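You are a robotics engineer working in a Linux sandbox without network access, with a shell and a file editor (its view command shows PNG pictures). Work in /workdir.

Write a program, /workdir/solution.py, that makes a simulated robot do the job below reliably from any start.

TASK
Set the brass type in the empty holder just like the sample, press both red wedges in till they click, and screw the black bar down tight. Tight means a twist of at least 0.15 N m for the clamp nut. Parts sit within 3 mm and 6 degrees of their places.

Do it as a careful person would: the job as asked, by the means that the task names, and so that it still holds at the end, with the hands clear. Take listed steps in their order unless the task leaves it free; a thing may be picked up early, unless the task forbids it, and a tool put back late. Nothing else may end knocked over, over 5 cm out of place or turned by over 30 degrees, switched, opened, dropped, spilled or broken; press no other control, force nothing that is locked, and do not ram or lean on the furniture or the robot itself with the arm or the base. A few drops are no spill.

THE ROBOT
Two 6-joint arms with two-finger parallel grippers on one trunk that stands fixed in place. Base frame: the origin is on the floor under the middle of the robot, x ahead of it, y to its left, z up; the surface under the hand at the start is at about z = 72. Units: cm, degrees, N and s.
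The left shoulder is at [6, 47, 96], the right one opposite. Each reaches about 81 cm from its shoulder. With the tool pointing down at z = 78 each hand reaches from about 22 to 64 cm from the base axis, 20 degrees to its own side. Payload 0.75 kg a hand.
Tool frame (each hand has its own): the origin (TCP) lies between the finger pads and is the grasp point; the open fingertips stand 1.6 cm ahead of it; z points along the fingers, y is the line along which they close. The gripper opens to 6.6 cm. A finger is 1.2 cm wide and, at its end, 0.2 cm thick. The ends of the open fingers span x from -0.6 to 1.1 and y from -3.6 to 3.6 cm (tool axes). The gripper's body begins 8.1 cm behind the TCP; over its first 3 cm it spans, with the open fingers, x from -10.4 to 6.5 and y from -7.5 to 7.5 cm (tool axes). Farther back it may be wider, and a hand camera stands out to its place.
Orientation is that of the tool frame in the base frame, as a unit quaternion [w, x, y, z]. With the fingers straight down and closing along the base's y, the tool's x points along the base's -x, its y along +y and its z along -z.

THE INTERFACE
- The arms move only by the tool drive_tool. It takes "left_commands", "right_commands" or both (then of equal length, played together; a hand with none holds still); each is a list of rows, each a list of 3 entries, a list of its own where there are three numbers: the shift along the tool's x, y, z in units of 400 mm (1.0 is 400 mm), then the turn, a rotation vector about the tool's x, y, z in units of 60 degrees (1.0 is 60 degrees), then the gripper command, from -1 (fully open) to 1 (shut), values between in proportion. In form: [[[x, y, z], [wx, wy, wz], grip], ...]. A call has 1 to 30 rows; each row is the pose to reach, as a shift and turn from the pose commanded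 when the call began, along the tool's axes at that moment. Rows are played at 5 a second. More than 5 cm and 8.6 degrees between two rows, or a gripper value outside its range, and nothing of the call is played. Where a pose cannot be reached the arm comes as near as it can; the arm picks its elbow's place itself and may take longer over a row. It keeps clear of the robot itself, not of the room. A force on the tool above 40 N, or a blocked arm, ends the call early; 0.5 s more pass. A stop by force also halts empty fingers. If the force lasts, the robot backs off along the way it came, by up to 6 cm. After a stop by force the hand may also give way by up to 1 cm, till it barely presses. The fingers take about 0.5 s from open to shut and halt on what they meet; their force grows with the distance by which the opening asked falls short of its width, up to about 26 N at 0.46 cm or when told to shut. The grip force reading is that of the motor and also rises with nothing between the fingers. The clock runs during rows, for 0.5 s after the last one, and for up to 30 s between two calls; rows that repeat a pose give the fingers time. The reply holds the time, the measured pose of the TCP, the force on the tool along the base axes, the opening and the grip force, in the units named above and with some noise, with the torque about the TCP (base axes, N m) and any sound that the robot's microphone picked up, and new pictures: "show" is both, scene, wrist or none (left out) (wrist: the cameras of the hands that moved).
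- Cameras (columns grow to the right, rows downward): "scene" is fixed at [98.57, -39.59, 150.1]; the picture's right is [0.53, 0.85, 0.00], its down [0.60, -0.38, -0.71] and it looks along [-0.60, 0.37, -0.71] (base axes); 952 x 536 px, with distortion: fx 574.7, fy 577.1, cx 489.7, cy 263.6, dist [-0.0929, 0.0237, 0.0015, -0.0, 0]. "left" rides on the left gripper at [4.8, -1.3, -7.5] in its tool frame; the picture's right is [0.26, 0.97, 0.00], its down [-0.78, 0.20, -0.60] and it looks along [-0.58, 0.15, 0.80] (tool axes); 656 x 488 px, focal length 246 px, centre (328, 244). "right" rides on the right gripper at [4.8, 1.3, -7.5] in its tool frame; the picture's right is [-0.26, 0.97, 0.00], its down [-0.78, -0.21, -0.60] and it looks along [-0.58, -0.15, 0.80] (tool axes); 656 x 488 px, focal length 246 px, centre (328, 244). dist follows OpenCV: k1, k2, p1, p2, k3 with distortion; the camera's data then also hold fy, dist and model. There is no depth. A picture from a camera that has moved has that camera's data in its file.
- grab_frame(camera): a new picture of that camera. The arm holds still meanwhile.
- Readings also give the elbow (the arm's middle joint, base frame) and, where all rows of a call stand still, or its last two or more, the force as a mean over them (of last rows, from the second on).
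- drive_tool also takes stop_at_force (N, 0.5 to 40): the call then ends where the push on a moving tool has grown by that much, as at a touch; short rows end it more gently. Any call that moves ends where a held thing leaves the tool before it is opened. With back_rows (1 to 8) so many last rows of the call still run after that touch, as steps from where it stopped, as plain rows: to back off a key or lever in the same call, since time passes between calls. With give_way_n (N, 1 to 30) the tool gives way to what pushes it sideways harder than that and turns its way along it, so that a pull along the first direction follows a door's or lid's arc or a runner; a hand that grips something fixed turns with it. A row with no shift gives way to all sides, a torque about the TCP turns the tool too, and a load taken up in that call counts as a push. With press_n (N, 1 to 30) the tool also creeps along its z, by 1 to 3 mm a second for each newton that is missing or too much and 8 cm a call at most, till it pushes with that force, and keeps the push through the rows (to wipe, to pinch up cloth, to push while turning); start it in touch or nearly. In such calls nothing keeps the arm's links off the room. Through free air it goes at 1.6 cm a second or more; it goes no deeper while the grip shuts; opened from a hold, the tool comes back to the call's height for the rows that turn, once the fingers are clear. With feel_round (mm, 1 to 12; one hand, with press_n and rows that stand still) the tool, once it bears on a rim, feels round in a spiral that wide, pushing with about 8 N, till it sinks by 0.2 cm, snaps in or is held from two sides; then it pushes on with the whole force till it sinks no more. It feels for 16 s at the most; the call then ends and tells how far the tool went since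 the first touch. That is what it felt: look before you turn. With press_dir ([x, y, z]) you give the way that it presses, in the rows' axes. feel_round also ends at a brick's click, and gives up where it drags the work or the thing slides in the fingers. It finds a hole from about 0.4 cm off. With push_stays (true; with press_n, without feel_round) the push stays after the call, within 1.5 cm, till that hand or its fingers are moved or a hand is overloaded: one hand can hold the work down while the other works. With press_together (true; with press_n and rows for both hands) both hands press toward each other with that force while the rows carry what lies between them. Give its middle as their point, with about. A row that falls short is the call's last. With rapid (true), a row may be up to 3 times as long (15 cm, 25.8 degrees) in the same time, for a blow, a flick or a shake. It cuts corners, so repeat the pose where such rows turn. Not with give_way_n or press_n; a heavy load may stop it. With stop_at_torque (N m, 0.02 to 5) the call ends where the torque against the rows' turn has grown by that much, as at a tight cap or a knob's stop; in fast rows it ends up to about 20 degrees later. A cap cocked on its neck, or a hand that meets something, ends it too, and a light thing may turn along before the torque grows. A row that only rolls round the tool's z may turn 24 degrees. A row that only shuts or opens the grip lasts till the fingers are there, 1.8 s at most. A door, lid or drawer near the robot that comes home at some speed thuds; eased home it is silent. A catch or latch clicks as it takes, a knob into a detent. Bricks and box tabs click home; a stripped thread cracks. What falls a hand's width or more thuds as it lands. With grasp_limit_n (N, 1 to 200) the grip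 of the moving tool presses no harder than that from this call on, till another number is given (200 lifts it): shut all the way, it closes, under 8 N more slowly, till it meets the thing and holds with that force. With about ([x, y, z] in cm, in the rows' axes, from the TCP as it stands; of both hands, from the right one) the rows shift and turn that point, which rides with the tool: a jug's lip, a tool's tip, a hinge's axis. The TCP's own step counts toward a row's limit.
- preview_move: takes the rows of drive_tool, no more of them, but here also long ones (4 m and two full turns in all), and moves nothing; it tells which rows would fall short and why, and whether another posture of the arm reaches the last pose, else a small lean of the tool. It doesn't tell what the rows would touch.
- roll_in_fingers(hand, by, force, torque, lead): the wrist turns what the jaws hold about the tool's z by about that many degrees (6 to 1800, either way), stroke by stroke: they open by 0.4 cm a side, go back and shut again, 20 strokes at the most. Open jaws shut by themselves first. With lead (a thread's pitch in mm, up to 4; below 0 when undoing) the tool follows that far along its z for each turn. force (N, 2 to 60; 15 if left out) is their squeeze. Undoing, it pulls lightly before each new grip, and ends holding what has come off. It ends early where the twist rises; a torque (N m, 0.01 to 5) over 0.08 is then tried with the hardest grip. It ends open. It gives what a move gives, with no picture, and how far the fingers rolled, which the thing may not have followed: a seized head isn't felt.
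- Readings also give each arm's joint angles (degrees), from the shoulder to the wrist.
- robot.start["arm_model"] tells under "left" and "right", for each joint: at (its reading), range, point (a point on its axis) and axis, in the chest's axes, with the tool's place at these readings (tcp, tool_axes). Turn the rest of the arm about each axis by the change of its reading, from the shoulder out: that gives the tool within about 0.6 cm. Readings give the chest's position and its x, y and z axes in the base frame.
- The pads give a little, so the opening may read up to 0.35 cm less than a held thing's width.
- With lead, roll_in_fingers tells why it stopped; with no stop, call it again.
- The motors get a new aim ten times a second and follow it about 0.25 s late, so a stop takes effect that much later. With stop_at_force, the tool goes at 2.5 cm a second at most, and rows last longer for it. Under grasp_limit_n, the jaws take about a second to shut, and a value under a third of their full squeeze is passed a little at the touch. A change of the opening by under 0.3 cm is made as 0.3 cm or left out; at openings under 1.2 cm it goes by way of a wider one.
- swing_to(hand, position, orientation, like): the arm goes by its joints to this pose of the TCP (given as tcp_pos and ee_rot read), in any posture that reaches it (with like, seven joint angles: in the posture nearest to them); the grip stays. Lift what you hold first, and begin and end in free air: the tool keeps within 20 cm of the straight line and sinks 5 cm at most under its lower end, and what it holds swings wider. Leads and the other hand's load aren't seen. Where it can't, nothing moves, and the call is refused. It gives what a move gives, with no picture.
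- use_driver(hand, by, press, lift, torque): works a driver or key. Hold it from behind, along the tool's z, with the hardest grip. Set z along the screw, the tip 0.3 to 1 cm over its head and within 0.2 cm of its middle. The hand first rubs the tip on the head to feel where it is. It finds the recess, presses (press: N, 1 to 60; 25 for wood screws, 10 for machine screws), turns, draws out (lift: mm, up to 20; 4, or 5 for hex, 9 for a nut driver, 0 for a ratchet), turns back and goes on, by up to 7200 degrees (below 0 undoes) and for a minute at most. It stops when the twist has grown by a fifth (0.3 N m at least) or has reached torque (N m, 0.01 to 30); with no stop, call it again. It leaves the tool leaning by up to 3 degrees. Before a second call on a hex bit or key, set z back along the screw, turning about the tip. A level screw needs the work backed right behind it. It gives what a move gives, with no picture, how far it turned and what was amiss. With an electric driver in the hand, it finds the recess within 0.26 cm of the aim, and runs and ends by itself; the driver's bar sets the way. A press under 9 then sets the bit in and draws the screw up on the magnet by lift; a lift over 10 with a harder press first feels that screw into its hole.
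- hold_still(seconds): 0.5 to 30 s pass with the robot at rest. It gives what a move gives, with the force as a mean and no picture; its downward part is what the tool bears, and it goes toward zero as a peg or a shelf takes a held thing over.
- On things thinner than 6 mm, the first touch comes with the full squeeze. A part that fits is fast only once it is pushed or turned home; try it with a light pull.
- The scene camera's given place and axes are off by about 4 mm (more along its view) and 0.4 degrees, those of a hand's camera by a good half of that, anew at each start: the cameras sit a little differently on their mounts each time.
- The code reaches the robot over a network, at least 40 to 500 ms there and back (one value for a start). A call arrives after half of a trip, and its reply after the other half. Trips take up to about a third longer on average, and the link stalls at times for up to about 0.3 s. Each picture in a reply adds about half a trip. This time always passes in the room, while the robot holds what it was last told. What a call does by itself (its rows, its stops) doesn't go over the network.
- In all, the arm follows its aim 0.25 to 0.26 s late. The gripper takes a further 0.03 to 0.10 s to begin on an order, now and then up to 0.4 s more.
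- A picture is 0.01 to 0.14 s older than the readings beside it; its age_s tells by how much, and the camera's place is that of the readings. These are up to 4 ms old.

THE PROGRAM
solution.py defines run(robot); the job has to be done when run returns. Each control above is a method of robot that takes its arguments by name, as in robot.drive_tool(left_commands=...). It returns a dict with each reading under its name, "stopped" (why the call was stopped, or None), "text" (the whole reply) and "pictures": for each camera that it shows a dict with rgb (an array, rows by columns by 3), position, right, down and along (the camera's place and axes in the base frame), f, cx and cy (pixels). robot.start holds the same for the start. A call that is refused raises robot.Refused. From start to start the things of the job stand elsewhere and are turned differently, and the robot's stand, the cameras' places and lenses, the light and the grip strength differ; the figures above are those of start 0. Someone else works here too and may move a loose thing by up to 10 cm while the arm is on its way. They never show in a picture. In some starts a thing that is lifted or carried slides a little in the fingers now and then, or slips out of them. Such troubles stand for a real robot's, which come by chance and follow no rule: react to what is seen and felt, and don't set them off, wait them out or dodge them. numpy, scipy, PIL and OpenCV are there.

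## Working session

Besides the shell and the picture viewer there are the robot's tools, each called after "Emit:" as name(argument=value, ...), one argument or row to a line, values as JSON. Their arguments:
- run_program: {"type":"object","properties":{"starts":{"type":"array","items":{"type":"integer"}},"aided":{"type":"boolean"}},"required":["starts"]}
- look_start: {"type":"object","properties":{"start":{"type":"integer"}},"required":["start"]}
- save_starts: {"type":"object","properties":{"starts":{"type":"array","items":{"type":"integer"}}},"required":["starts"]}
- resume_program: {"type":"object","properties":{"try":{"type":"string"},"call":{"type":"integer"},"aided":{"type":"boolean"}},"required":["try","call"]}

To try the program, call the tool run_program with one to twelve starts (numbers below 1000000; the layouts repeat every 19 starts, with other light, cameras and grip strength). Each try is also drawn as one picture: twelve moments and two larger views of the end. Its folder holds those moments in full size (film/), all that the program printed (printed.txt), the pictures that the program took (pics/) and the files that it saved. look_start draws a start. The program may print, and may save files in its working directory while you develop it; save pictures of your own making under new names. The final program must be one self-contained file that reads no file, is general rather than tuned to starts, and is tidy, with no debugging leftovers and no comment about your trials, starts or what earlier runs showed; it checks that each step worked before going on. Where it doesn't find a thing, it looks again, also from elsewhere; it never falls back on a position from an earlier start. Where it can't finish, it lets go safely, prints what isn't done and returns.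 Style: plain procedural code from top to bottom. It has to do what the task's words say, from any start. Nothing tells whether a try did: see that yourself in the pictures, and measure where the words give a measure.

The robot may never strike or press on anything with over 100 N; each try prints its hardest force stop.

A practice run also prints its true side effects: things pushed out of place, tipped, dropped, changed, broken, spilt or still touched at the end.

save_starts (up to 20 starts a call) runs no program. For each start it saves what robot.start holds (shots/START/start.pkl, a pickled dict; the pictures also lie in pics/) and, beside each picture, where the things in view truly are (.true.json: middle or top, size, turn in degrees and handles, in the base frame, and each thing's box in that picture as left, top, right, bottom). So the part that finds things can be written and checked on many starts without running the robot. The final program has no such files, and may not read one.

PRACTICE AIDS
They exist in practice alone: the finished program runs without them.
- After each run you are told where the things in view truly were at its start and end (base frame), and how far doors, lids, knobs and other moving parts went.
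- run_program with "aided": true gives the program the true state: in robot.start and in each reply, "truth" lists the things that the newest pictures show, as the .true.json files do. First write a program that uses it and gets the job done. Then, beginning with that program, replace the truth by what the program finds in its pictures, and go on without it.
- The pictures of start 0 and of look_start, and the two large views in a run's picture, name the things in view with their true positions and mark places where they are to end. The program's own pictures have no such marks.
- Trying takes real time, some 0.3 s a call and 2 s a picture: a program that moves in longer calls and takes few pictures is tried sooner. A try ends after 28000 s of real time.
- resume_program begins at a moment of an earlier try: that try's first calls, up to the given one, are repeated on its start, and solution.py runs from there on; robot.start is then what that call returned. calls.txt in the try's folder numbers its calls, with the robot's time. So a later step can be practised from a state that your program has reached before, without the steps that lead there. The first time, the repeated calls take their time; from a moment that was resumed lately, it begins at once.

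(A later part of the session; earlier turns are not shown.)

```bash
cd /workdir && cat src/50_parts.py
```

```text
# ---------------------------------------------------------------- the parts

# A part's frame lies in the middle of its underside, as it stands in the holder. A type's x is its width.
WIDTH = {"K": 2.1, "E": 1.8, "P": 1.9, "S": 2., "W": 2.7, "A": 2.3, "R": 2.2, "M": 2.4, "flower": 2.5, "wedge": 1.6}
FOOT_HALF, FOOT_TOP, BODY_HALF, BODY_TOP, GLYPH_TOP = 1.4, .6, 1., 3.1, 3.27
WEDGE_HALF, WEDGE_TOP = 1.05, 2.4
BAR_LENGTH, BAR_HALF, BAR_TOP, KNOB_RADIUS, KNOB_TOP, BORE = 22.8, 1.35, .9, .8, 2.4, .36
NUT_RADIUS, NUT_FACE, NUT_TOP = 1.08, 1.01, 1.3
LETTERS = {  # Outlines of the mirrored letters in tenths of a mm, with the metal on their left.
    "E": "-67 -77 67 -77 67 77 -61 77 -61 51 31 51 31 15 -55 15 -55 -12 31 -12 31 -49 -67 -49",
    "K": "-82 -77 -39 -77 19 -8 41 -24 41 -77 79 -77 79 77 41 77 41 10 -34 77 -77 77 -7 12",
    "M": "-98 -77 -61 -77 -60 35 -16 -77 17 -77 60 35 61 -77 98 -77 98 77 43 77 0 -35 -43 77 -98 77",
    "W": "-66 -77 -25 -77 0 33 26 -77 67 -77 110 77 73 77 47 -40 20 77 -20 77 -47 -40 -73 77 -110 77",
    "A": "-93 -77 -52 -77 -35 -39 35 -39 52 -77 93 -77 25 77 -25 77, 0 48 25 -12 -25 -12",
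    "P": "35 -77 71 -77 71 77 -14 77 -42 72 -60 60 -70 44 -72 20 -60 -5 -44 -17 -24 -23 35 -23,"
         "35 50 35 3 -14 3 -27 9 -33 22 -31 35 -24 45 -10 50",
    "R": "-85 -77 -42 -77 0 -19 46 -19 46 -77 83 -77 83 77 -16 77 -48 72 -67 59 -78 38 -76 18 -62 -3 -40 -14,"
         "46 51 46 8 -16 8 -30 12 -39 22 -39 38 -30 47 -16 51",
    "S": "-58 66 -70 50 -71 40 -38 36 -22 51 9 54 23 50 30 42 30 34 23 26 13 22 -39 12 -59 4 -75 -14 -77 -32 -73 -49 "
         "-54 -67 -24 -77 8 -78 34 -74 59 -62 76 -42 75 -32 42 -28 29 -43 14 -50 -12 -51 -32 -45 -39 -37 -39 -28 "
         "-26 -17 32 -4 57 7 68 24 69 42 63 57 42 72 14 78 -10 79 -34 76"}
GLYPHS = {kind: [np.array(line.split(), float).reshape(-1, 2) / 100 for line in text.split(",")]
          for kind, text in LETTERS.items()}
GLYPHS["flower"] = [circle(*petal, .275, 12)[:, :2] for petal in circle(0, 0, 0, .575, 6)] + [circle(0, 0, 0, .2, 12)[:, :2]]
SOLIDS = {kind: [((-WIDTH[kind] / 2, -FOOT_HALF, 0), (WIDTH[kind] / 2, FOOT_HALF, FOOT_TOP)),
                 ((-WIDTH[kind] / 2, -BODY_HALF, 0), (WIDTH[kind] / 2, BODY_HALF, BODY_TOP))] for kind in GLYPHS}
SOLIDS["wedge"] = [((-WIDTH["wedge"] / 2, -WEDGE_HALF, 0), (WIDTH["wedge"] / 2, WEDGE_HALF, WEDGE_TOP))]
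SOLIDS["nut"] = [((-NUT_RADIUS, -NUT_RADIUS, 0), (NUT_RADIUS, NUT_RADIUS, NUT_TOP))]
SOLIDS["bar"] = [((-BAR_LENGTH / 2, -BAR_HALF, 0), (BAR_LENGTH / 2, BAR_HALF, BAR_TOP)),
                 ((-KNOB_RADIUS, -KNOB_RADIUS, 0), (KNOB_RADIUS, KNOB_RADIUS, KNOB_TOP))]
BRASS, RED, BRIGHTER = (.5, .5, -1, STEP), (1, -.7, -.3, STEP), (.3, .5, .2, STEP)
UPSIDE_DOWN = shift(z=WEDGE_TOP) @ turn(1, 180)
ON_TABLE = np.array([.3, .3, .02, .2, .2, 8])


def part_boxes(kind, pose):
    return [box(pose, *span) for span in SOLIDS[kind]]


def part_corners(kind):
    return np.array([corner for span in SOLIDS[kind] for corner in itertools.product(*zip(*span))])


@functools.cache
def glyph_edges(kind):
    return np.vstack([edge_points(np.c_[line, np.full(len(line), GLYPH_TOP)], BRIGHTER, .12) for line in GLYPHS[kind]])


def part_edges(kind, eye, silhouette=None):
    """The edges of a part that show from an eye in the part's frame."""
    if kind == "holder":
        return holder_edges(eye)
    if kind == "wedge":
        half = [(.63, 0), (.79, .45), (.79, WEDGE_TOP)]
        upright = turn(0, 90)
        return carry_edges(upright, prism_edges(half + [(-x, z) for x, z in half[::-1]], -WEDGE_HALF, WEDGE_HALF,
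                                                carry(inverse(upright), eye), RED, .08))
    if kind == "nut":
        return np.vstack([edge_points(circle(0, 0, NUT_TOP, NUT_FACE, 60), CONTRAST),
                          edge_points(circle(0, 0, NUT_TOP, BORE, 30)[::-1], BRIGHTER)])
    if kind == "bar":
        slab = prism_edges(rectangle(-BAR_LENGTH / 2, BAR_LENGTH / 2, -BAR_HALF, BAR_HALF, 0), 0, BAR_TOP, eye, CONTRAST, .3)
        return np.vstack([slab[~behind(eye, slab[:, :3], part_boxes(kind, np.eye(4))[1:])],
                          prism_edges(circle(0, 0, 0, KNOB_RADIUS), BAR_TOP, KNOB_TOP, eye, CONTRAST)]
                         + [edge_points(circle(x, 0, BAR_TOP, BORE)[::-1], BRIGHTER) for x in (-STUD_Y, STUD_Y)])
    half = [(FOOT_HALF, 0), (FOOT_HALF, FOOT_TOP), (BODY_HALF, FOOT_TOP), (BODY_HALF, BODY_TOP)]
    sideways = turn(2, 90) @ turn(0, 90)
    edges = carry_edges(sideways, prism_edges(half + [(-y, z) for y, z in half[::-1]], -WIDTH[kind] / 2, WIDTH[kind] / 2,
                                              carry(inverse(sideways), eye), silhouette or BRASS))
    edges = edges[~behind(eye, edges[:, :3], part_boxes(kind, np.eye(4)))]
    if eye[2] - GLYPH_TOP > .3 * size(eye[:2]):
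        edges = np.vstack([edges[edges[:, 2] < BODY_TOP - .01], glyph_edges(kind)])
    return edges


def fit_part(views, kind, pose, spread=ON_TABLE, about=None, others=(), reaches=(4, 2.5, 2), silhouette=None):
    """Moves a part's pose onto the edges in the views, within spreads along the axes of a frame.

    Gives the pose, the share of its visible edges that were found, and how far off they lie.
    """
    about = frame(pose[:3, 3]) if about is None else about
    local, step = inverse(about) @ pose, np.zeros(6)
    for reach in reaches:
        sights, shown = [], 0
        for view in views:
            eye = view.pose[:3, 3]
            edges = part_edges(kind, carry(inverse(pose), eye), silhouette)
            points = carry(pose, edges[:, :3])
            edges = edges[in_sight(view, project(view, points)) & ~behind(eye, points, others, .05)]
            if len(edges):
                found, normal, strength = find_edges(view, pose, edges, reach)
                sights.append((view, edges[strength > 9, :3], found[strength > 9], normal[strength > 9]))
                shown += len(edges)
        if shown < 20:
            return pose, 0., 1.

        def misses(change):
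            moved = about @ nudged(np.eye(4), (step + change) * spread) @ local
            return np.concatenate([((project(view, carry(moved, points)) - found) * normal).sum(1)
                                   for view, points, found, normal in sights])

        for tolerance in (reach / 2, reach / 4, reach / 4):
            miss, slope = slopes(misses, 6)
            weight = .5 / (1 + (miss / tolerance)**2)
            step = step - np.linalg.solve(slope.T @ (slope * weight[:, None]) + np.eye(6), slope.T @ (weight * miss) + step)
        pose = about @ nudged(np.eye(4), step * spread) @ local
    return pose, (abs(miss) < 1).sum() / shown, float((miss**2).clip(0, 1).sum() / (len(miss) + 1e-6))


@functools.cache
def face_drawing(kind):
    drawing = np.zeros((161, 161), np.uint8)
    lines = GLYPHS.get(kind) or [circle(0, 0, 0, radius)[:, :2] for radius in (NUT_FACE, BORE)]
    cv2.fillPoly(drawing, [((line * 50 + 80) * 16).astype(np.int32) for line in lines], 255, cv2.LINE_AA, 4)
    return cv2.GaussianBlur(drawing.astype(np.float32), (0, 0), 3)


def standardized(values):
    values = values - values.mean(-1, keepdims=True)
    return values / (size(values)[..., None] + 1e-6)


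def face_match(view, kind, pose):
    """How well the top of a type or nut shows its pattern; 0 where it is out of sight."""
    if kind == "nut":
        points = grid(-1, 1, -1, 1, NUT_TOP, .07)
        points = points[size(points[..., :2]) < 1]
    else:
        points = grid(.1 - WIDTH[kind] / 2, WIDTH[kind] / 2 - .1, -.9, .9, GLYPH_TOP, .06).reshape(-1, 3)
    pixels = project(view, carry(pose, points))
    shows = in_sight(view, pixels)
    if shows.mean() < .75:
        return 0.
    seen, drawn = sample(view.image, pixels[None, shows])[0], sample(face_drawing(kind), points[None, shows, :2] * 50 + 80)[0]
    return float(standardized(seen @ BRIGHTER[:3]) @ standardized(drawn))


def spot_faces(view, kinds, level, zone, others=()):
    """Finds upright types or nuts that stand at a level, by the patterns on their tops."""
    top = NUT_TOP if kinds == ["nut"] else GLYPH_TOP
    places = grid(*zone, level + top, 1 / 7)
    pixels, eye = project(view, places), view.pose[:3, 3]
    picture = sample(view.image, pixels) @ np.float32(BRIGHTER[:3])
    shows = in_sight(view, pixels) & (size(places - eye) < min(36, 2 * (eye[2] - level - top)))
    contrast = cv2.blur(picture**2, (11, 11)) - cv2.blur(picture, (11, 11))**2
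    rows, columns = np.nonzero((cv2.erode(shows.astype(np.uint8), np.ones((13, 13))) > 0)[7:-7, 7:-7] & (contrast > 150)[7:-7, 7:-7])
    patch = grid(-1, 1, -1, 1, 0, 1 / 7)
    disc = size(patch) < 1.03
    choices = list(itertools.product(kinds, range(0, 360 if top == GLYPH_TOP else 1, 10)))
    patterns = np.array([sample(face_drawing(kind), carry(turn(2, -yaw), patch)[..., :2] * 50 + 80)[disc] for kind, yaw in choices])
    patches = np.lib.stride_tricks.sliding_window_view(picture, (15, 15))[rows, columns][:, disc]
    scores = standardized(patches) @ standardized(patterns).T
    places, best, finds = places[rows + 7, columns + 7] - (0, 0, top), scores.max(1), []
    while len(best) and best.max() > .6:
        place = places[best.argmax()]
        near = np.flatnonzero(size(places - place) < .45)
        best[size(places - place) < .5] = 0
        if behind(eye, place[None] + (0, 0, top), others)[0]:
            continue
        ranks, trials = scores[near].max(0), []
        while len(trials) < 4 and ranks.max() > scores[near].max() - .2:
            kind, yaw = choices[ranks.argmax()]
            pose = frame(places[near[scores[near, ranks.argmax()].argmax()]]) @ turn(2, yaw)
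            pose, share, _ = fit_part([view], kind, pose, others=others, reaches=(2.5, 2))
            trials.append(Record(kind=kind, pose=pose, share=share, match=face_match(view, kind, pose)))
            ranks[[kind == other and abs((angle - yaw + 180) % 360 - 180) < 45 for other, angle in choices]] = -1
        find = max(trials, key=lambda trial: trial.match)
        if find.match > .72 and find.share > (.75 if find.kind == "nut" else .3 if find.match > .85 else .55):
            finds.append(find)
            best[size(places - place) < 1.4] = 0
    return finds


def resting_poses(kind):
    """The ways a part can lie on the table, each with its middle over the origin."""
    if kind == "wedge":
        tips = [np.eye(4), turn(1, 90), turn(0, 90)]
    else:
        lean = 90 + np.degrees(np.arctan2(FOOT_HALF - BODY_HALF, BODY_TOP - FOOT_TOP))
        tips = [turn(1, 90), turn(0, lean), turn(0, 180)]
    corners = [carry(tip, part_corners(kind)) for tip in tips]
    return [shift(*-(c.max(0) + c.min(0))[:2] / 2, -c[:, 2].min()) @ tip for tip, c in zip(tips, corners)]


def draw_boxes(picture, view, boxes, corner=(0, 0)):
    signs = np.array(list(itertools.product((-1, 1), repeat=3)))
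    for pose, half in boxes:
        points = carry(pose, signs * half)
        if carry(inverse(view.pose), points)[:, 2].min() > 1:
            hull = cv2.convexHull((16 * (project(view, points) - corner)).astype(np.int32))
            cv2.fillConvexPoly(picture, hull, 1, shift=4)
    return picture


def spot_blocks(view, kind, zone, others=()):
    """Finds wedges, or types that have toppled, by the outlines of their colour."""
    red, green, blue = cv2.split(cv2.GaussianBlur(view.image, (0, 0), .8))
    if kind == "wedge":
        tint = np.minimum(red - 1.5 * green - 5, blue + 25 - .8 * green).clip(0, 12) / 12
    else:
        tint = np.minimum(np.minimum(red + 12, green) - 1.15 * blue, 2.2 * green - red).clip(0, 12) / 12
    tint *= 1 - cv2.dilate(draw_boxes(view.hidden.copy(), view, others), np.ones((3, 3)))
    places, eye = grid(*zone, 1., .25), view.pose[:3, 3]
    pixels = project(view, places)
    cover = cv2.GaussianBlur(sample(tint, pixels) * (size(places - eye) < min(36, 2 * eye[2])), (0, 0), 3)
    finds = []
    while cover.max() > .62:
        place = places[np.unravel_index(cover.argmax(), cover.shape)] * (1, 1, 0)
        cover[size(places[..., :2] - place[:2]) < 2.2] = 0
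        middle = project(view, place + (0, 0, 1))
        half = int(2.8 * view.focal[0] / carry(inverse(view.pose), place)[2])
        slack, corner = half // 3, middle.round() - half
        window = cv2.getRectSubPix(tint, (2 * (half + slack) + 1,) * 2, tuple(corner + half))
        trials = []
        for rest in resting_poses(kind):
            best = (0, None)
            for yaw in range(0, 180 if kind == "wedge" else 360, 10):
                pose = frame(place) @ turn(2, yaw) @ rest
                score = likeness(window, draw_boxes(np.zeros((2 * half + 1,) * 2, np.uint8), view, part_boxes(kind, pose), corner))
                if score.max() > best[0]:
                    offset = np.array(np.unravel_index(score.argmax(), score.shape))[::-1] - slack
                    rays = np.c_[([middle, middle + offset] - view.centre) / view.focal, [1, 1]]
                    best = (score.max(), frame(np.diff(on_plane(view.pose, rays, 1.), axis=0)[0]) @ pose)
            if best[0] > .6:
                pose, share, _ = fit_part([view], kind, best[1], others=others, reaches=(3, 2, 2))
                trials.append(Record(kind=kind, pose=pose, share=share, match=share * best[0]))
        find = max(trials, key=lambda trial: trial.match, default=None)
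        if find and find.share > .65:
            finds.append(find)
    return finds


def which_way_up(view, pose, others=()):
    """Points along a wedge toward its plain end, the longer the clearer the bevel shows."""
    fits = [fit_part([view], "wedge", pose @ flip, ON_TABLE * [1, 1, 3, 2, 2, 1], others=others, reaches=(2.5, 2))
            for flip in (np.eye(4), UPSIDE_DOWN)]
    return pose[:3, 2] * np.clip(fits[1][2] - fits[0][2], -.2, .2) * (max(fits[0][1], fits[1][1]) > .8)


def spot_bar(view, zone, others=()):
    """Finds the bar, a dark grey strip on the blue table."""
    places = grid(zone[0] - 13, zone[1] + 13, zone[2] - 13, zone[3] + 13, BAR_TOP, 1 / 3)
    pixels = project(view, places)
    red, green, blue = cv2.split(sample(view.image, pixels))
    shows = in_sight(view, pixels) & ~behind(view.pose[:3, 3], places.reshape(-1, 3), others).reshape(red.shape)
    grey = np.exp(-(np.log((blue + 15) / (red + 15)) / .14)**2) * (red < 170)
    grey = np.float32(np.where(shows & (size(places - view.pose[:3, 3]) < 2.5 * view.pose[2, 3]), grey - .4, 0))
    scores, yaws = [], range(0, 180, 2)
    for yaw in yaws:
        x, y, _ = np.moveaxis(abs(carry(turn(2, -yaw), grid(-13, 13, -13, 13, 0, 1 / 3))), -1, 0)
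        inside, around = (x < BAR_LENGTH / 2) & (y < BAR_HALF), (x < BAR_LENGTH / 2 + 1.4) & (y < BAR_HALF + 1.4)
        pattern = inside / inside.sum() - (around & ~inside) / (around & ~inside).sum()
        scores.append(cv2.matchTemplate(grey, np.float32(pattern), cv2.TM_CCORR))
    scores, places = np.array(scores), places[39:-39, 39:-39] * (1, 1, 0)
    for _ in range(3):
        k, i, j = np.unravel_index(scores.argmax(), scores.shape)
        pose, share, _ = fit_part([view], "bar", frame(places[i, j]) @ turn(2, yaws[k]), ON_TABLE * [3, 3, 1, 1, 1, 1],
                                      others=others, reaches=(8, 4, 2.5, 2) if view.hand else (3, 2))
        if share > .8 and scores.max() > .3:
            return [Record(kind="bar", pose=pose, share=share, match=share * scores.max())]
        scores[:, size(places - places[i, j]) < 4] = 0
    return []
```

```bash
cd /workdir && cat src/60_moves.py
```

```text
# ---------------------------------------------------------------- moving about and looking

# Loose parts are sought in ZONE. The rest of the bench, behind the work and to its sides, is kept clear of.
ZONE = (-18, 14, -48, 54)
BENCH = [box(np.eye(4), (10.5, -38, 0), (60, -14, 3.2)), box(np.eye(4), (11, -14, 0), (60, 26, 2.6)),
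         box(np.eye(4), (8.5, -70, 0), (60, -39, 36)), box(np.eye(4), (18, 33, 0), (60, 70, 60)),
         box(np.eye(4), (26, -70, 0), (60, 70, 60))]
TIP = np.array([.22, 0, 1.75])
PALM = np.vstack([grid(-4, 6.5, -7.5, 7.5, -8.1, 1.5).reshape(-1, 3)[::3], rectangle(-4, 6.5, -7.5, 7.5, -8.1),
                  grid(-10.5, -10.5, -3, 3, -9.5, 1)[0], grid(-11.5, -11.5, -3, 3, -11.6, 1)[0],
                  grid(-7.5, -7.5, -3, 3, -8.8, 1.5)[0], rectangle(-4, 4, -4, 4, -20)])
PARKED = np.array([10, -30, 110, 0, 90, 0.])
TRAVEL_HEIGHT = 6.


def hand_points(opening):
    """Points all over the gripper, in the tool's frame."""
    points = [PALM]
    for side in (-1, 1):
        rings = finger_corners(opening, side)
        rings = np.concatenate([np.linspace(rings[0], rings[1], 8), rings[2:]])
        points += [rings.reshape(-1, 3), ((rings[:, ::2] + rings[:, 1::2]) / 2).reshape(-1, 3)]
    return np.vstack(points)


def all_boxes(parts):
    return [solid for part in parts for solid in part_boxes(part.kind, part.pose)]


def obstacles(without=None):
    return all_boxes(part for part in state.parts if part is not without and not part.hand) + holder_boxes() + state.sample_boxes


def clearance(poses, points, boxes, enough=1.):
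    """For each pose, how far the points that ride on it stay from the table, the bench and the boxes."""
    spots = np.float32(points @ np.swapaxes(poses[:, :3, :3], 1, 2) + poses[:, None, :3, 3])
    least = spots[..., 2].min(1).clip(None, enough)
    low = spots[..., 2] < 5 + enough
    for solids, chosen in ((boxes + BENCH[:2], low), (BENCH[2:], spots[..., 0] > 8 - enough)):
        owners, (x, y, z) = np.nonzero(chosen)[0], spots[chosen].T.copy()
        for pose, half in solids:
            span = abs(pose[:3, :3]) @ half + enough
            near = np.flatnonzero((abs(y - pose[1, 3]) < span[1]) & (abs(x - pose[0, 3]) < span[0]))
            beyond = abs((np.c_[x[near], y[near], z[near]] - pose[:3, 3]) @ pose[:3, :3]) - half
            np.minimum.at(least, owners[near], size(beyond.clip(0)) + beyond.max(1).clip(None, 0))
    return least


def tool_now(hand):
    return tool_pose(hand, state.joints[hand])


def held_by(hand):
    return next((part for part in state.parts if part.hand == hand), None)


def riding_points(hand):
    part = held_by(hand)
    points = hand_points(state.opening[hand])
    return np.vstack([points, carry(inverse(part.grasp), part_corners(part.kind))]) if part else points


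def move(hand, tools, speed=8., forces=(), **options):
    """Moves the tool straight through true poses, pushing at each with a force (N) if given."""
    corners, line, pushes = [tool_now(hand)] + list(tools), [], []
    forces = np.vstack([np.zeros(3), *forces, np.zeros((len(tools) - len(forces), 3))])
    for i in range(len(tools)):
        step = gap(corners[i], corners[i + 1])
        count = int(max(size(step[:3]), size(step[3:]) / 6)) + 1
        line += list(nudged(corners[i], np.arange(1, count + 1)[:, None] / count * step))
        pushes += list(np.linspace(forces[i], forces[i + 1], count + 1)[1:])
    joints = joints_for(hand, np.array(line))
    if joint_room(joints[-1]) < -2:
        raise Trouble("a pose is out of reach")
    path = [q + COMPLIANCE * np.degrees(push @ jacobian(q, TIP)[:3]) / 100
            for q, push in zip(joints, pushes) if joint_room(q) >= -2]
    return follow(hand, path, speed, **options)


def ease(hand):
    """Takes the push off a hand and leaves it where it is."""
    play(hand, [state.joints[hand] - SAG * weight_torques(hand, state.joints[hand])])


def settle(hand, tool, within=(.2, .2, .2), point=TIP, tries=4):
    """Moves on toward a pose till a point of the tool is near enough to its place, along the tool's axes."""
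    for attempt in range(tries + 1):
        miss = carry(inverse(tool) @ tool_now(hand), point) - point
        if (abs(miss) < within).all() or attempt == tries:
            return size(miss)
        move(hand, [tool])


def set_jaws(hand, opening, rows=3):
    state.asked[hand] = float(np.clip(opening, 0, FULL_OPENING))
    play(hand, [state.aim[hand]] * rows)


def rise(hand, speed=8.):
    """Lifts the hand and what it holds straight up, above everything on the table."""
    tool = tool_now(hand)
    height = TRAVEL_HEIGHT - carry(tool, riding_points(hand))[:, 2].min()
    if height > .7:
        joints = joints_for(hand, shift(z=np.linspace(0, height, 6)[1:]) @ tool)
        for i in np.flatnonzero(joint_room(joints) < 0):
            joints[i] = (joints[i - 1] if i else state.joints[hand]) - [0, height / 5, 0, 0, 0, 0]
        follow(hand, joints, speed)


def travel(hand, goal):
    """Takes a hand through free air to joint readings; the other hand gets out of the way first."""
    other = HANDS[hand == "left"]
    if goal is not PARKED and abs(state.joints[other] - PARKED).max() > 8:
        travel(other, PARKED)
    rise(hand)
    path, points = np.linspace(state.joints[hand], goal, 17), riding_points(hand)
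    for _ in range(60):
        tools = tool_pose(hand, path[1:-1])
        low = (points @ tools[:, 2, :3].T + tools[:, 2, 3]).min(0) < TRAVEL_HEIGHT + np.minimum(
            2, .08 * abs(goal - path[0]).max()) * np.sin(np.arange(1, 16) * np.pi / 16) - .5
        tight = low | (clearance(tools, points, [], 2.) < 2)
        if not tight.any():
            break
        path[1:-1, 1] -= np.convolve(tight, [.3, .7, .3], "same").clip(0, 1) * .7
    if not follow(hand, path[1:], 22., rest=2):
        raise Trouble("the arm was stopped on its way: " + str(state.reply["stopped"]))


def sight_holder(view, near):
    """Moves a view's pose so that it is exact near a point of the holder, if enough of that shows."""
    others = all_boxes(state.parts)
    pose, share, _ = fit_part([view], "holder", np.eye(4), np.array([.25, .25, .2, .4, .4, .4]), frame(near), others, (12, 7, 4, 2))
    say('holder', share, gap(frame(near), pose @ frame(near)))  # DEV
    if share > .8:
        view.pose = exact = inverse(pose) @ view.pose
        if sight_camera(view, ((3, 2),), others):
            calibrate()
        view.pose = exact


def look(points, weights, distance, hands=HANDS):
    """Takes the picture that shows most of the weighted points. Gives it, and how well it shows each."""
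    best, count, random = (0, None), 1500, state.random
    for hand in hands:
        mount = state.model.arms[hand].mount
        tools = (turn(2, random.uniform(-180, 180, count)) @ turn(1, 180 - random.uniform(0, 45, count))
                 @ turn(2, random.uniform(-180, 180, count)))
        rays = np.c_[random.uniform(-.4, .4, count), random.uniform(-.65, -.45, count), np.ones(count)]
        aimed = carry(mount, rays / size(rays)[:, None] * distance)
        targets = points[random.choice(len(points), count, p=weights / weights.sum())]
        tools[:, :3, 3] = targets - (tools[:, :3, :3] @ aimed[..., None])[..., 0]
        joints, riding = joints_for(hand, tools), riding_points(hand)
        usable = (joint_room(joints) > 4) & ((riding @ tools[:, 2, :3].T + tools[:, 2, 3]).min(0) > TRAVEL_HEIGHT - .5)
        usable[usable] = clearance(tools[usable], riding, [], 2.5) > 2.4
        cameras, joints = tools[usable] @ mount, joints[usable]
        rays = points - cameras[:, None, :3, 3]
        x, y, z = np.moveaxis(rays @ cameras[:, :3, :3], -1, 0)
        shown = (abs(x) < 1.15 * z) & (y > -.88 * z) & (y < -.3 * z)
        shown = shown * np.clip((-rays[..., 2] / size(rays) - .55) / .3, 0, 1) * np.clip(3.6 - 2.3 * size(rays) / distance, 0, 1)
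        effort = abs(joints - state.joints[hand]).max(1, initial=0) + 60 * (abs(state.joints[hand] - PARKED).max() < 8)
        scores = shown @ weights / (1 + effort / 500)
        if scores.max(initial=0) > best[0]:
            best = (scores.max(), hand, joints[scores.argmax()], shown[scores.argmax()])
    if not best[0]:
        raise Trouble("no camera can be brought to see the place")
    travel(*best[1:3])
    view = snap(best[1])
    if sight_camera(view, ((8, 0), (3, 3), (3, 2)), all_boxes(state.parts) + state.sample_boxes):
        calibrate()
    return view, best[3]


# ---------------------------------------------------------------- knowing where the parts are

def middle(part):
    return carry(part.pose, (0, 0, SOLIDS[part.kind][-1][1][2] / 2))


def in_full_sight(view, part):
    points = carry(part.pose, np.r_[part_corners(part.kind), [(0, 0, 1)]])
    eye, top = view.pose[:3, 3], points[:, 2] > points[:, 2].mean()
    return (in_sight(view, project(view, points), 12).all() and size(points[-1] - eye) < min(27, 1.5 * eye[2])
            and not behind(eye, points[top], obstacles(part)).any())


def take_stock(view, zone=ZONE):
    """Brings the list of loose parts up to date with a view."""
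    fixed = holder_boxes() + state.sample_boxes + [
        solid for part in state.parts if part.placed or part.hand for solid in part_boxes(part.kind, part.pose)]
    finds = spot_faces(view, list(GLYPHS), 0, zone, fixed) + spot_faces(view, ["nut"], 0, zone, fixed)
    finds += spot_blocks(view, "wedge", zone, fixed) + spot_bar(view, ZONE, fixed)
    loose = [part for part in state.parts if not (part.placed or part.hand)]
    for find in finds:
        find.worth = find.match / size(middle(find) - view.pose[:3, 3])
        same = [part for part in loose if size(middle(part) - middle(find)) < 1.4 or part.kind == find.kind == "bar"]
        part = same[0] if same else Record(**vars(find), hand=None, placed=False, up=np.zeros(3))
        if not same:
            state.parts.append(part)
        elif find.worth > part.worth or size(middle(part) - middle(find)) > .5:
            vars(part).update(vars(find))
        if part.kind == "wedge":
            part.up = part.pose[:3, 2] * (part.pose[:3, 2] @ (part.up + which_way_up(view, find.pose, fixed)))
            part.pose = part.pose @ UPSIDE_DOWN if part.pose[:3, 2] @ part.up < 0 else part.pose
    for part in loose:
        if all(size(middle(part) - middle(find)) > 1.4 for find in finds) and in_full_sight(view, part):
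            if fit_part([view], part.kind, part.pose, others=obstacles(part))[1] < .6:
                state.parts = [other for other in state.parts if other is not part]


def survey(enough, near=None):
    """Looks over the table, first near a place if one is given, till enough() holds."""
    points = grid(ZONE[0] + 3, ZONE[1] - 4, ZONE[2] + 5, ZONE[3] - 6, 2., 2.5).reshape(-1, 3)
    weights = np.ones(len(points)) if near is None else .02 + np.exp(-(size(points - near) / 10)**2)
    for _ in range(24):
        if enough():
            return True
        view, shown = look(points, weights, 23)
        weights *= 1 - .9 * shown
        take_stock(view)
    return enough()
```

```bash
cd /workdir && cat src/70_grasp.py
```

```text
# ---------------------------------------------------------------- taking and putting down

DENSITY = {"wedge": .001, "nut": .006, "bar": .006}
PLAY = 1.3


def weight_of(kind):
    return sum(np.prod(np.subtract(high, low)) for low, high in SOLIDS[kind]) * DENSITY.get(kind, .007)


@functools.cache
def grasps(kind):
    """Ways to hold a part: tool poses in its frame, the widths between the jaws and what each costs."""
    if kind in ("nut", "bar"):
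        width, height = (2 * NUT_RADIUS, .65) if kind == "nut" else (2 * KNOB_RADIUS, 1.55)
        jaws = [(turn(2, yaw), width) for yaw in range(0, 180, 15)]
        spots, tilts = [(0, 0, height + z) for z in (0, .15)], np.arange(-45, 46, 7.5)
    elif kind == "wedge":
        jaws = [(np.eye(4), 2 * WEDGE_HALF), (turn(2, 90), WIDTH[kind]), (turn(0, 90), WEDGE_TOP)]
        spots, tilts = [(x, 0, 1.3 + z) for x, z in ((0, 0), (-.25, 0), (.25, 0), (0, -.3), (0, .3))], np.arange(0, 360, 7.5)
    else:
        jaws = [(np.eye(4), 2 * BODY_HALF), (turn(2, 90), WIDTH[kind])]
        spots = [(x, 0, 1.6 + z) for x, z in ((0, 0), (0, .5), (-.35, .25), (.35, .25), (-.45, .7), (.45, .7))]
        tilts = np.arange(0, 360, 7.5)
    ways = [(frame(spot) @ axes @ turn(1, 180 + tilt) @ turn(2, flip) @ frame(-TIP), width, size(np.subtract(spot, spots[0])))
            for (axes, width), spot, tilt, flip in itertools.product(jaws, spots, tilts, (0, 180))]
    return Record(**{name: np.array(column) for name, column in zip(("tool", "width", "cost"), zip(*ways))})


def rough_grasps(part, count=9000):
    """Askew and shallow grasps, which serve only to get a part out of a tight place."""
    ways, uniform = grasps(part.kind), state.random.uniform
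    chosen = state.random.choice(np.flatnonzero((part.pose @ ways.tool)[:, 2, 2] < -.6), count)
    tips = part.pose @ ways.tool[chosen] @ frame(TIP)
    top = carry(part.pose, part_corners(part.kind))[:, 2].max()
    level = abs(tips[:, 2, 1]) < .3
    lift, lean, yaw = uniform(0, 1, count) * (top - .35 - tips[:, 2, 3]), uniform(-20, 20, count), uniform(-15, 15, count)
    askew = nudged(tips, np.c_[np.zeros((count, 2)), lift, tips[:, :3, 0] * lean[:, None] + np.outer(yaw, (0, 0, 1))])
    return Record(tool=(inverse(part.pose) @ askew @ frame(-TIP))[level], width=ways.width[chosen][level],
                  cost=(ways.cost[chosen] + lift + (lean / 20)**2 + (yaw / 15)**2)[level])


def pose_costs(hand, tools, openings, boxes, least=.12):
    """What it costs a hand to work at each tool pose; infinite where it cannot."""
    shape, tools = tools.shape[:-2], tools.reshape(-1, 4, 4)
    openings, costs = np.broadcast_to(openings, shape).ravel(), np.full(len(tools), np.inf)
    chosen = np.flatnonzero(tools[:, 2, 2] < -.6)
    joints, raised = joints_for(hand, tools[chosen]), joints_for(hand, shift(z=5.) @ tools[chosen])
    room = np.minimum(joint_room(joints), joint_room(raised) + 2)
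    good = (room > 3) & (abs(joints - raised).max(1) < 40)
    chosen, joints, room = chosen[good], joints[good], room[good]
    costs[chosen] = 6 / room + 2 * (1 + tools[chosen, 2, 2]) + (35 - joints[:, 2]).clip(0) / 20 + (25 - joints[:, 4]).clip(0) / 20
    for opening in np.unique(openings[chosen]):
        some = chosen[openings[chosen] == opening]
        space = clearance(tools[some], hand_points(opening), boxes, .8)
        costs[some] += np.where(space > least, 6 * (.8 - space)**2, np.inf)
    return costs.reshape(shape)


def cheapest(costs, count):
    order = np.argsort(costs)[:count]
    return order[np.isfinite(costs[order])]


def free_spots(part, count):
    """Places on bare table, well away from other things and within reach of both arms if possible."""
    spots = grid(-13, 5, -16, 40, 0, 1).reshape(-1, 3)
    bare = cv2.blur(table_texture(state.scene)[1], (5 * MAP_SCALE,) * 2)
    bare = sample(bare, (spots[None, :, 1::-1] - MAP[0, 0, 1::-1]) * MAP_SCALE)[0]
    space = np.full(len(spots), 6.)
    for pose, half in obstacles(part):
        space = np.minimum(space, size((abs((spots + (0, 0, 1) - pose[:3, 3]) @ pose[:3, :3]) - half).clip(0)))
    reach = np.max([size(spots[:, :2] - state.model.arms[hand].shoulder[:2, 3]) for hand in HANDS], 0)
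    scores = np.where((space > 3) & (bare > .5), space + 3 * bare - reach / 4 + 100, 0)
    chosen = []
    while len(chosen) < count and scores.max() > 0:
        chosen.append(spots[scores.argmax()])
        scores[size(spots - chosen[-1]) < 5] = 0
    return chosen


def taking_costs(part, ways, play=PLAY, boxes=None, least=.12):
    boxes = obstacles(part) if boxes is None else boxes
    return np.array([ways.cost + pose_costs(hand, part.pose @ ways.tool, ways.width + play, boxes, least) for hand in HANDS])


def plan_grasp(part, goal_costs, direct=True):
    """Chooses a hand and a grasp. Where none serves the goal too, it also gives a pose to put the part down in."""
    ways, boxes, play = grasps(part.kind), obstacles(part), PLAY
    take, finish = taking_costs(part, ways), np.array([goal_costs(hand, ways.tool, ways.width) for hand in HANDS])
    h, way = np.unravel_index((take + finish).argmin(), take.shape)
    best = Record(cost=(take + finish)[h, way] if direct else np.inf, hand=HANDS[h], grasp=ways.tool[way],
                  width=ways.width[way], play=play, stop=None)
    if best.cost < 9:
        return best
    rests = [np.eye(4)] + (resting_poses(part.kind)[:2 + (part.kind == "wedge")] if part.pose[2, 2] < .7 else [])
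    stops = np.array([frame(spot) @ turn(2, yaw) @ rest for spot in free_spots(part, 4)
                      for yaw in range(0, 360, 15) for rest in rests]).reshape(-1, 4, 4)

    def at_stops(hand, options, some):
        return pose_costs(hand, stops[:, None] @ options.tool[some], options.width[some] + PLAY, boxes) + options.cost[some]

    onward = np.full(len(stops), np.inf)
    for hand, last in zip(HANDS, finish):
        some = cheapest(last + ways.cost + 3 * (ways.cost > .45), 40)
        onward = np.minimum(onward, (at_stops(hand, ways, some) + last[some]).min(1, initial=np.inf))
    if len(rests) > 1:
        between = np.hstack([at_stops(hand, ways, np.flatnonzero(ways.cost == 0)) for hand in HANDS])
        for _ in range(2):
            onward = np.minimum(onward, 3 + (between + (between + onward[:, None]).min(0, initial=np.inf)).min(1))
    for rough in (False, True):
        if rough:
            ways, play = rough_grasps(part), .9
            take = taking_costs(part, ways, play, least=-.05) + 4
        for hand, first in zip(HANDS, take):
            some = cheapest(first, 30) if rough else np.union1d(cheapest(first, 30), cheapest(first + 99 * (ways.cost > 0), 60))
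            costs = at_stops(hand, ways, some) + first[some] + onward[:, None] + 3
            if costs.min(initial=np.inf) < best.cost:
                stop, way = np.unravel_index(costs.argmin(), costs.shape)
                best = Record(cost=costs.min(), hand=hand, grasp=ways.tool[some[way]], width=ways.width[some[way]],
                              play=play, stop=stops[stop])
        if take.min() < 3.5 and np.isfinite(best.cost):
            break
    return best


def hover(hand, tool):
    """Brings the hand over a pose, at the height for travel."""
    height = max(TRAVEL_HEIGHT - carry(tool, riding_points(hand))[:, 2].min(), .5)
    joints = joints_for(hand, shift(z=height) @ tool)
    if joint_room(joints) < -1:
        raise Trouble("a pose is out of reach")
    travel(hand, joints)


def fit_in_hand(view, kind, tool, grasp):
    """The best of several fits round the grasp that is expected: a score, and the part's pose."""
    view = Record(**{**vars(view), "hidden": cv2.erode(view.hidden, np.ones((13, 13)))})
    tip, best = tool @ frame(TIP), (-1, None)
    slides = [(x, z, 0) for x, z in ((0, 0), (-.2, 0), (.2, 0), (0, .4), (-.45, 0), (.45, 0), (0, -.4), (-.4, .6), (.4, .6), (0, 1))]
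    for tried, (x, z, swing) in enumerate(slides + [(x, z, swing) for swing in (-14, 14) for x, z, _ in slides[::2]]):
        start = tip @ shift(x, 0, z) @ turn(1, swing) @ frame(-TIP) @ inverse(grasp)
        pose, share, misfit = fit_part([view], kind, start, np.array([.2, .12, .2, 1.5, 3, 1.5]), tip, reaches=(5, 3, 2))
        slid = gap(tip, pose @ grasp @ frame(TIP))
        best = max(best, (share * (1 - misfit) - .06 * size(slid[:3]) - .003 * size(slid[3:]), pose), key=lambda fit: fit[0])
        if tried >= 2 and best[0] > .7:
            break
    return best


def see_in_hand(part, over_holder=False):
    """Finds out how a part now sits between the fingers. Over the holder, the grasp takes up the arm's error too."""
    hand = part.hand
    view = snap(hand)
    score, part.pose = fit_in_hand(view, part.kind, tool_now(hand), part.grasp)
    say('in hand', part.kind, score, state.opening[hand], gap(frame(TIP), inverse(tool_now(hand)) @ part.pose @ part.grasp @ frame(TIP)))  # DEV
    if score < .25 or state.opening[hand] < part.width - .6:
        raise Trouble("the " + part.kind + " is not in the hand as it should be")
    if over_holder:
        seen = inverse(view.pose) @ part.pose
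        sight_holder(view, part.pose[:3, 3])
        part.pose = view.pose @ seen
    part.grasp = inverse(part.pose) @ tool_now(hand)


def sight_costs(hand, tools):
    """What it costs that the hand's camera looks at the fingertips aslant and not from straight above."""
    ray = tools[..., :3, :3] @ (TIP - MOUNT[hand][:3, 3])
    return 15 * (1 + ray[..., 2] / size(ray))


def take(part, plan):
    """Picks a part up, after a last look from just above. Tells whether it still lay where it was."""
    hand = plan.hand
    state.asked[hand] = FULL_OPENING
    hover(hand, part.pose @ plan.grasp)
    view, before = snap(hand), part.pose
    pose, share, _ = fit_part([view], part.kind, part.pose, ON_TABLE * [1, 1, 4, 2, 2, part.kind != "nut"],
                              others=obstacles(part), reaches=(8, 5, 3, 2))
    if share < .55:
        take_stock(view)
        return False
    part.pose, tool = pose, pose @ plan.grasp
    state.asked[hand] = plan.width + plan.play
    move(hand, [shift(z=tool_now(hand)[2, 3] - tool[2, 3] - .3) @ tool, tool])
    settle(hand, tool, (.2, .3, .2))
    set_jaws(hand, 0, 4)
    if abs(state.opening[hand] - plan.width + .15) > .4:
        set_jaws(hand, plan.width + plan.play)
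        raise Trouble("the fingers missed the " + part.kind)
    grasp = inverse(part.pose) @ tool_now(hand)
    part.grasp, part.hand, part.width = nudged(plan.grasp, np.r_[grasp[:3, 3] - plan.grasp[:3, 3], 0, 0, 0]), hand, plan.width
    part.grasp = part.grasp @ shift(y=-(inverse(plan.grasp) @ part.grasp)[1, 3])
    state.load[hand] = weight_of(part.kind)
    rise(hand)
    return True


def let_go(part, play=PLAY):
    hand = part.hand
    part.pose = tool_now(hand) @ inverse(part.grasp)
    part.hand, state.load[hand] = None, 0.
    set_jaws(hand, part.width + play)


def put_down(part, pose):
    hand = part.hand
    hover(hand, pose @ part.grasp)
    see_in_hand(part)
    move(hand, [shift(z=.8) @ pose @ part.grasp, shift(z=-.25) @ pose @ part.grasp], 6.)
    let_go(part)
    part.pose, part.up = shift(*part.pose[:2, 3] - pose[:2, 3]) @ pose, pose[:3, 2]
    rise(hand)


def fetch(kind, goal_costs):
    """Gets a loose part of a kind into a hand, held in a way that suits its goal."""
    def loose():
        return [part for part in state.parts if part.kind == kind and not part.placed]

    looks = 0
    for _ in range(16):
        if not survey(loose):
            raise Trouble("no loose " + kind + " is to be seen")
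        unclear = [part for part in loose() if kind == "wedge" and size(part.up) < .3]
        if unclear and looks < 8:
            take_stock(look(middle(unclear[0])[None], np.ones(1), 16)[0])
            looks += 1
            continue
        plan, part = min(((plan_grasp(part, goal_costs), part) for part in loose()), key=lambda pair: pair[0].cost)
        if not np.isfinite(plan.cost):
            raise Trouble("no hand can get at the " + kind)
        say('plan', kind, plan.hand, float(plan.cost), gap(np.eye(4), part.pose), 'tilt', np.degrees(np.arccos(-(part.pose @ plan.grasp)[2, 2])), plan.stop is not None and gap(np.eye(4), plan.stop))  # DEV
        if not take(part, plan):
            survey(loose, middle(part))
        elif plan.stop is None:
            return part
        else:
            put_down(part, plan.stop)
    raise Trouble("the " + kind + " could not be picked up")


def poke_pose(point, without):
    """A hand, and a pose in which its shut fingertips bear on a point from above."""
    tools = np.array([turn(2, azimuth) @ turn(1, 180 - tilt) @ turn(2, roll) for azimuth in range(0, 360, 15)
                      for tilt in np.arange(0, 46, 7.5) for roll in range(0, 360, 45)])
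    tips = np.vstack([finger_corners(0, side)[0] for side in (-1, 1)]) @ np.swapaxes(tools[:, :3, :3], 1, 2)
    bearing = np.exp(-tips[..., 2:] / .15)
    tools[:, :3, 3] = point - np.c_[((tips * bearing).sum(1) / bearing.sum(1))[:, :2], tips[..., 2].min(1)]
    costs = np.array([pose_costs(hand, tools, 0., obstacles(without), 0.) + (abs(state.joints[hand] - PARKED).max() < 8) * .3
                      + abs(np.nan_to_num(joints_for(hand, tools)) - state.joints[hand]).max(1) / 600 for hand in HANDS])
    if not np.isfinite(costs.min()):
        raise Trouble("no hand can get at the " + without.kind)
    hand, way = np.unravel_index(costs.argmin(), costs.shape)
    return HANDS[hand], tools[way]
```

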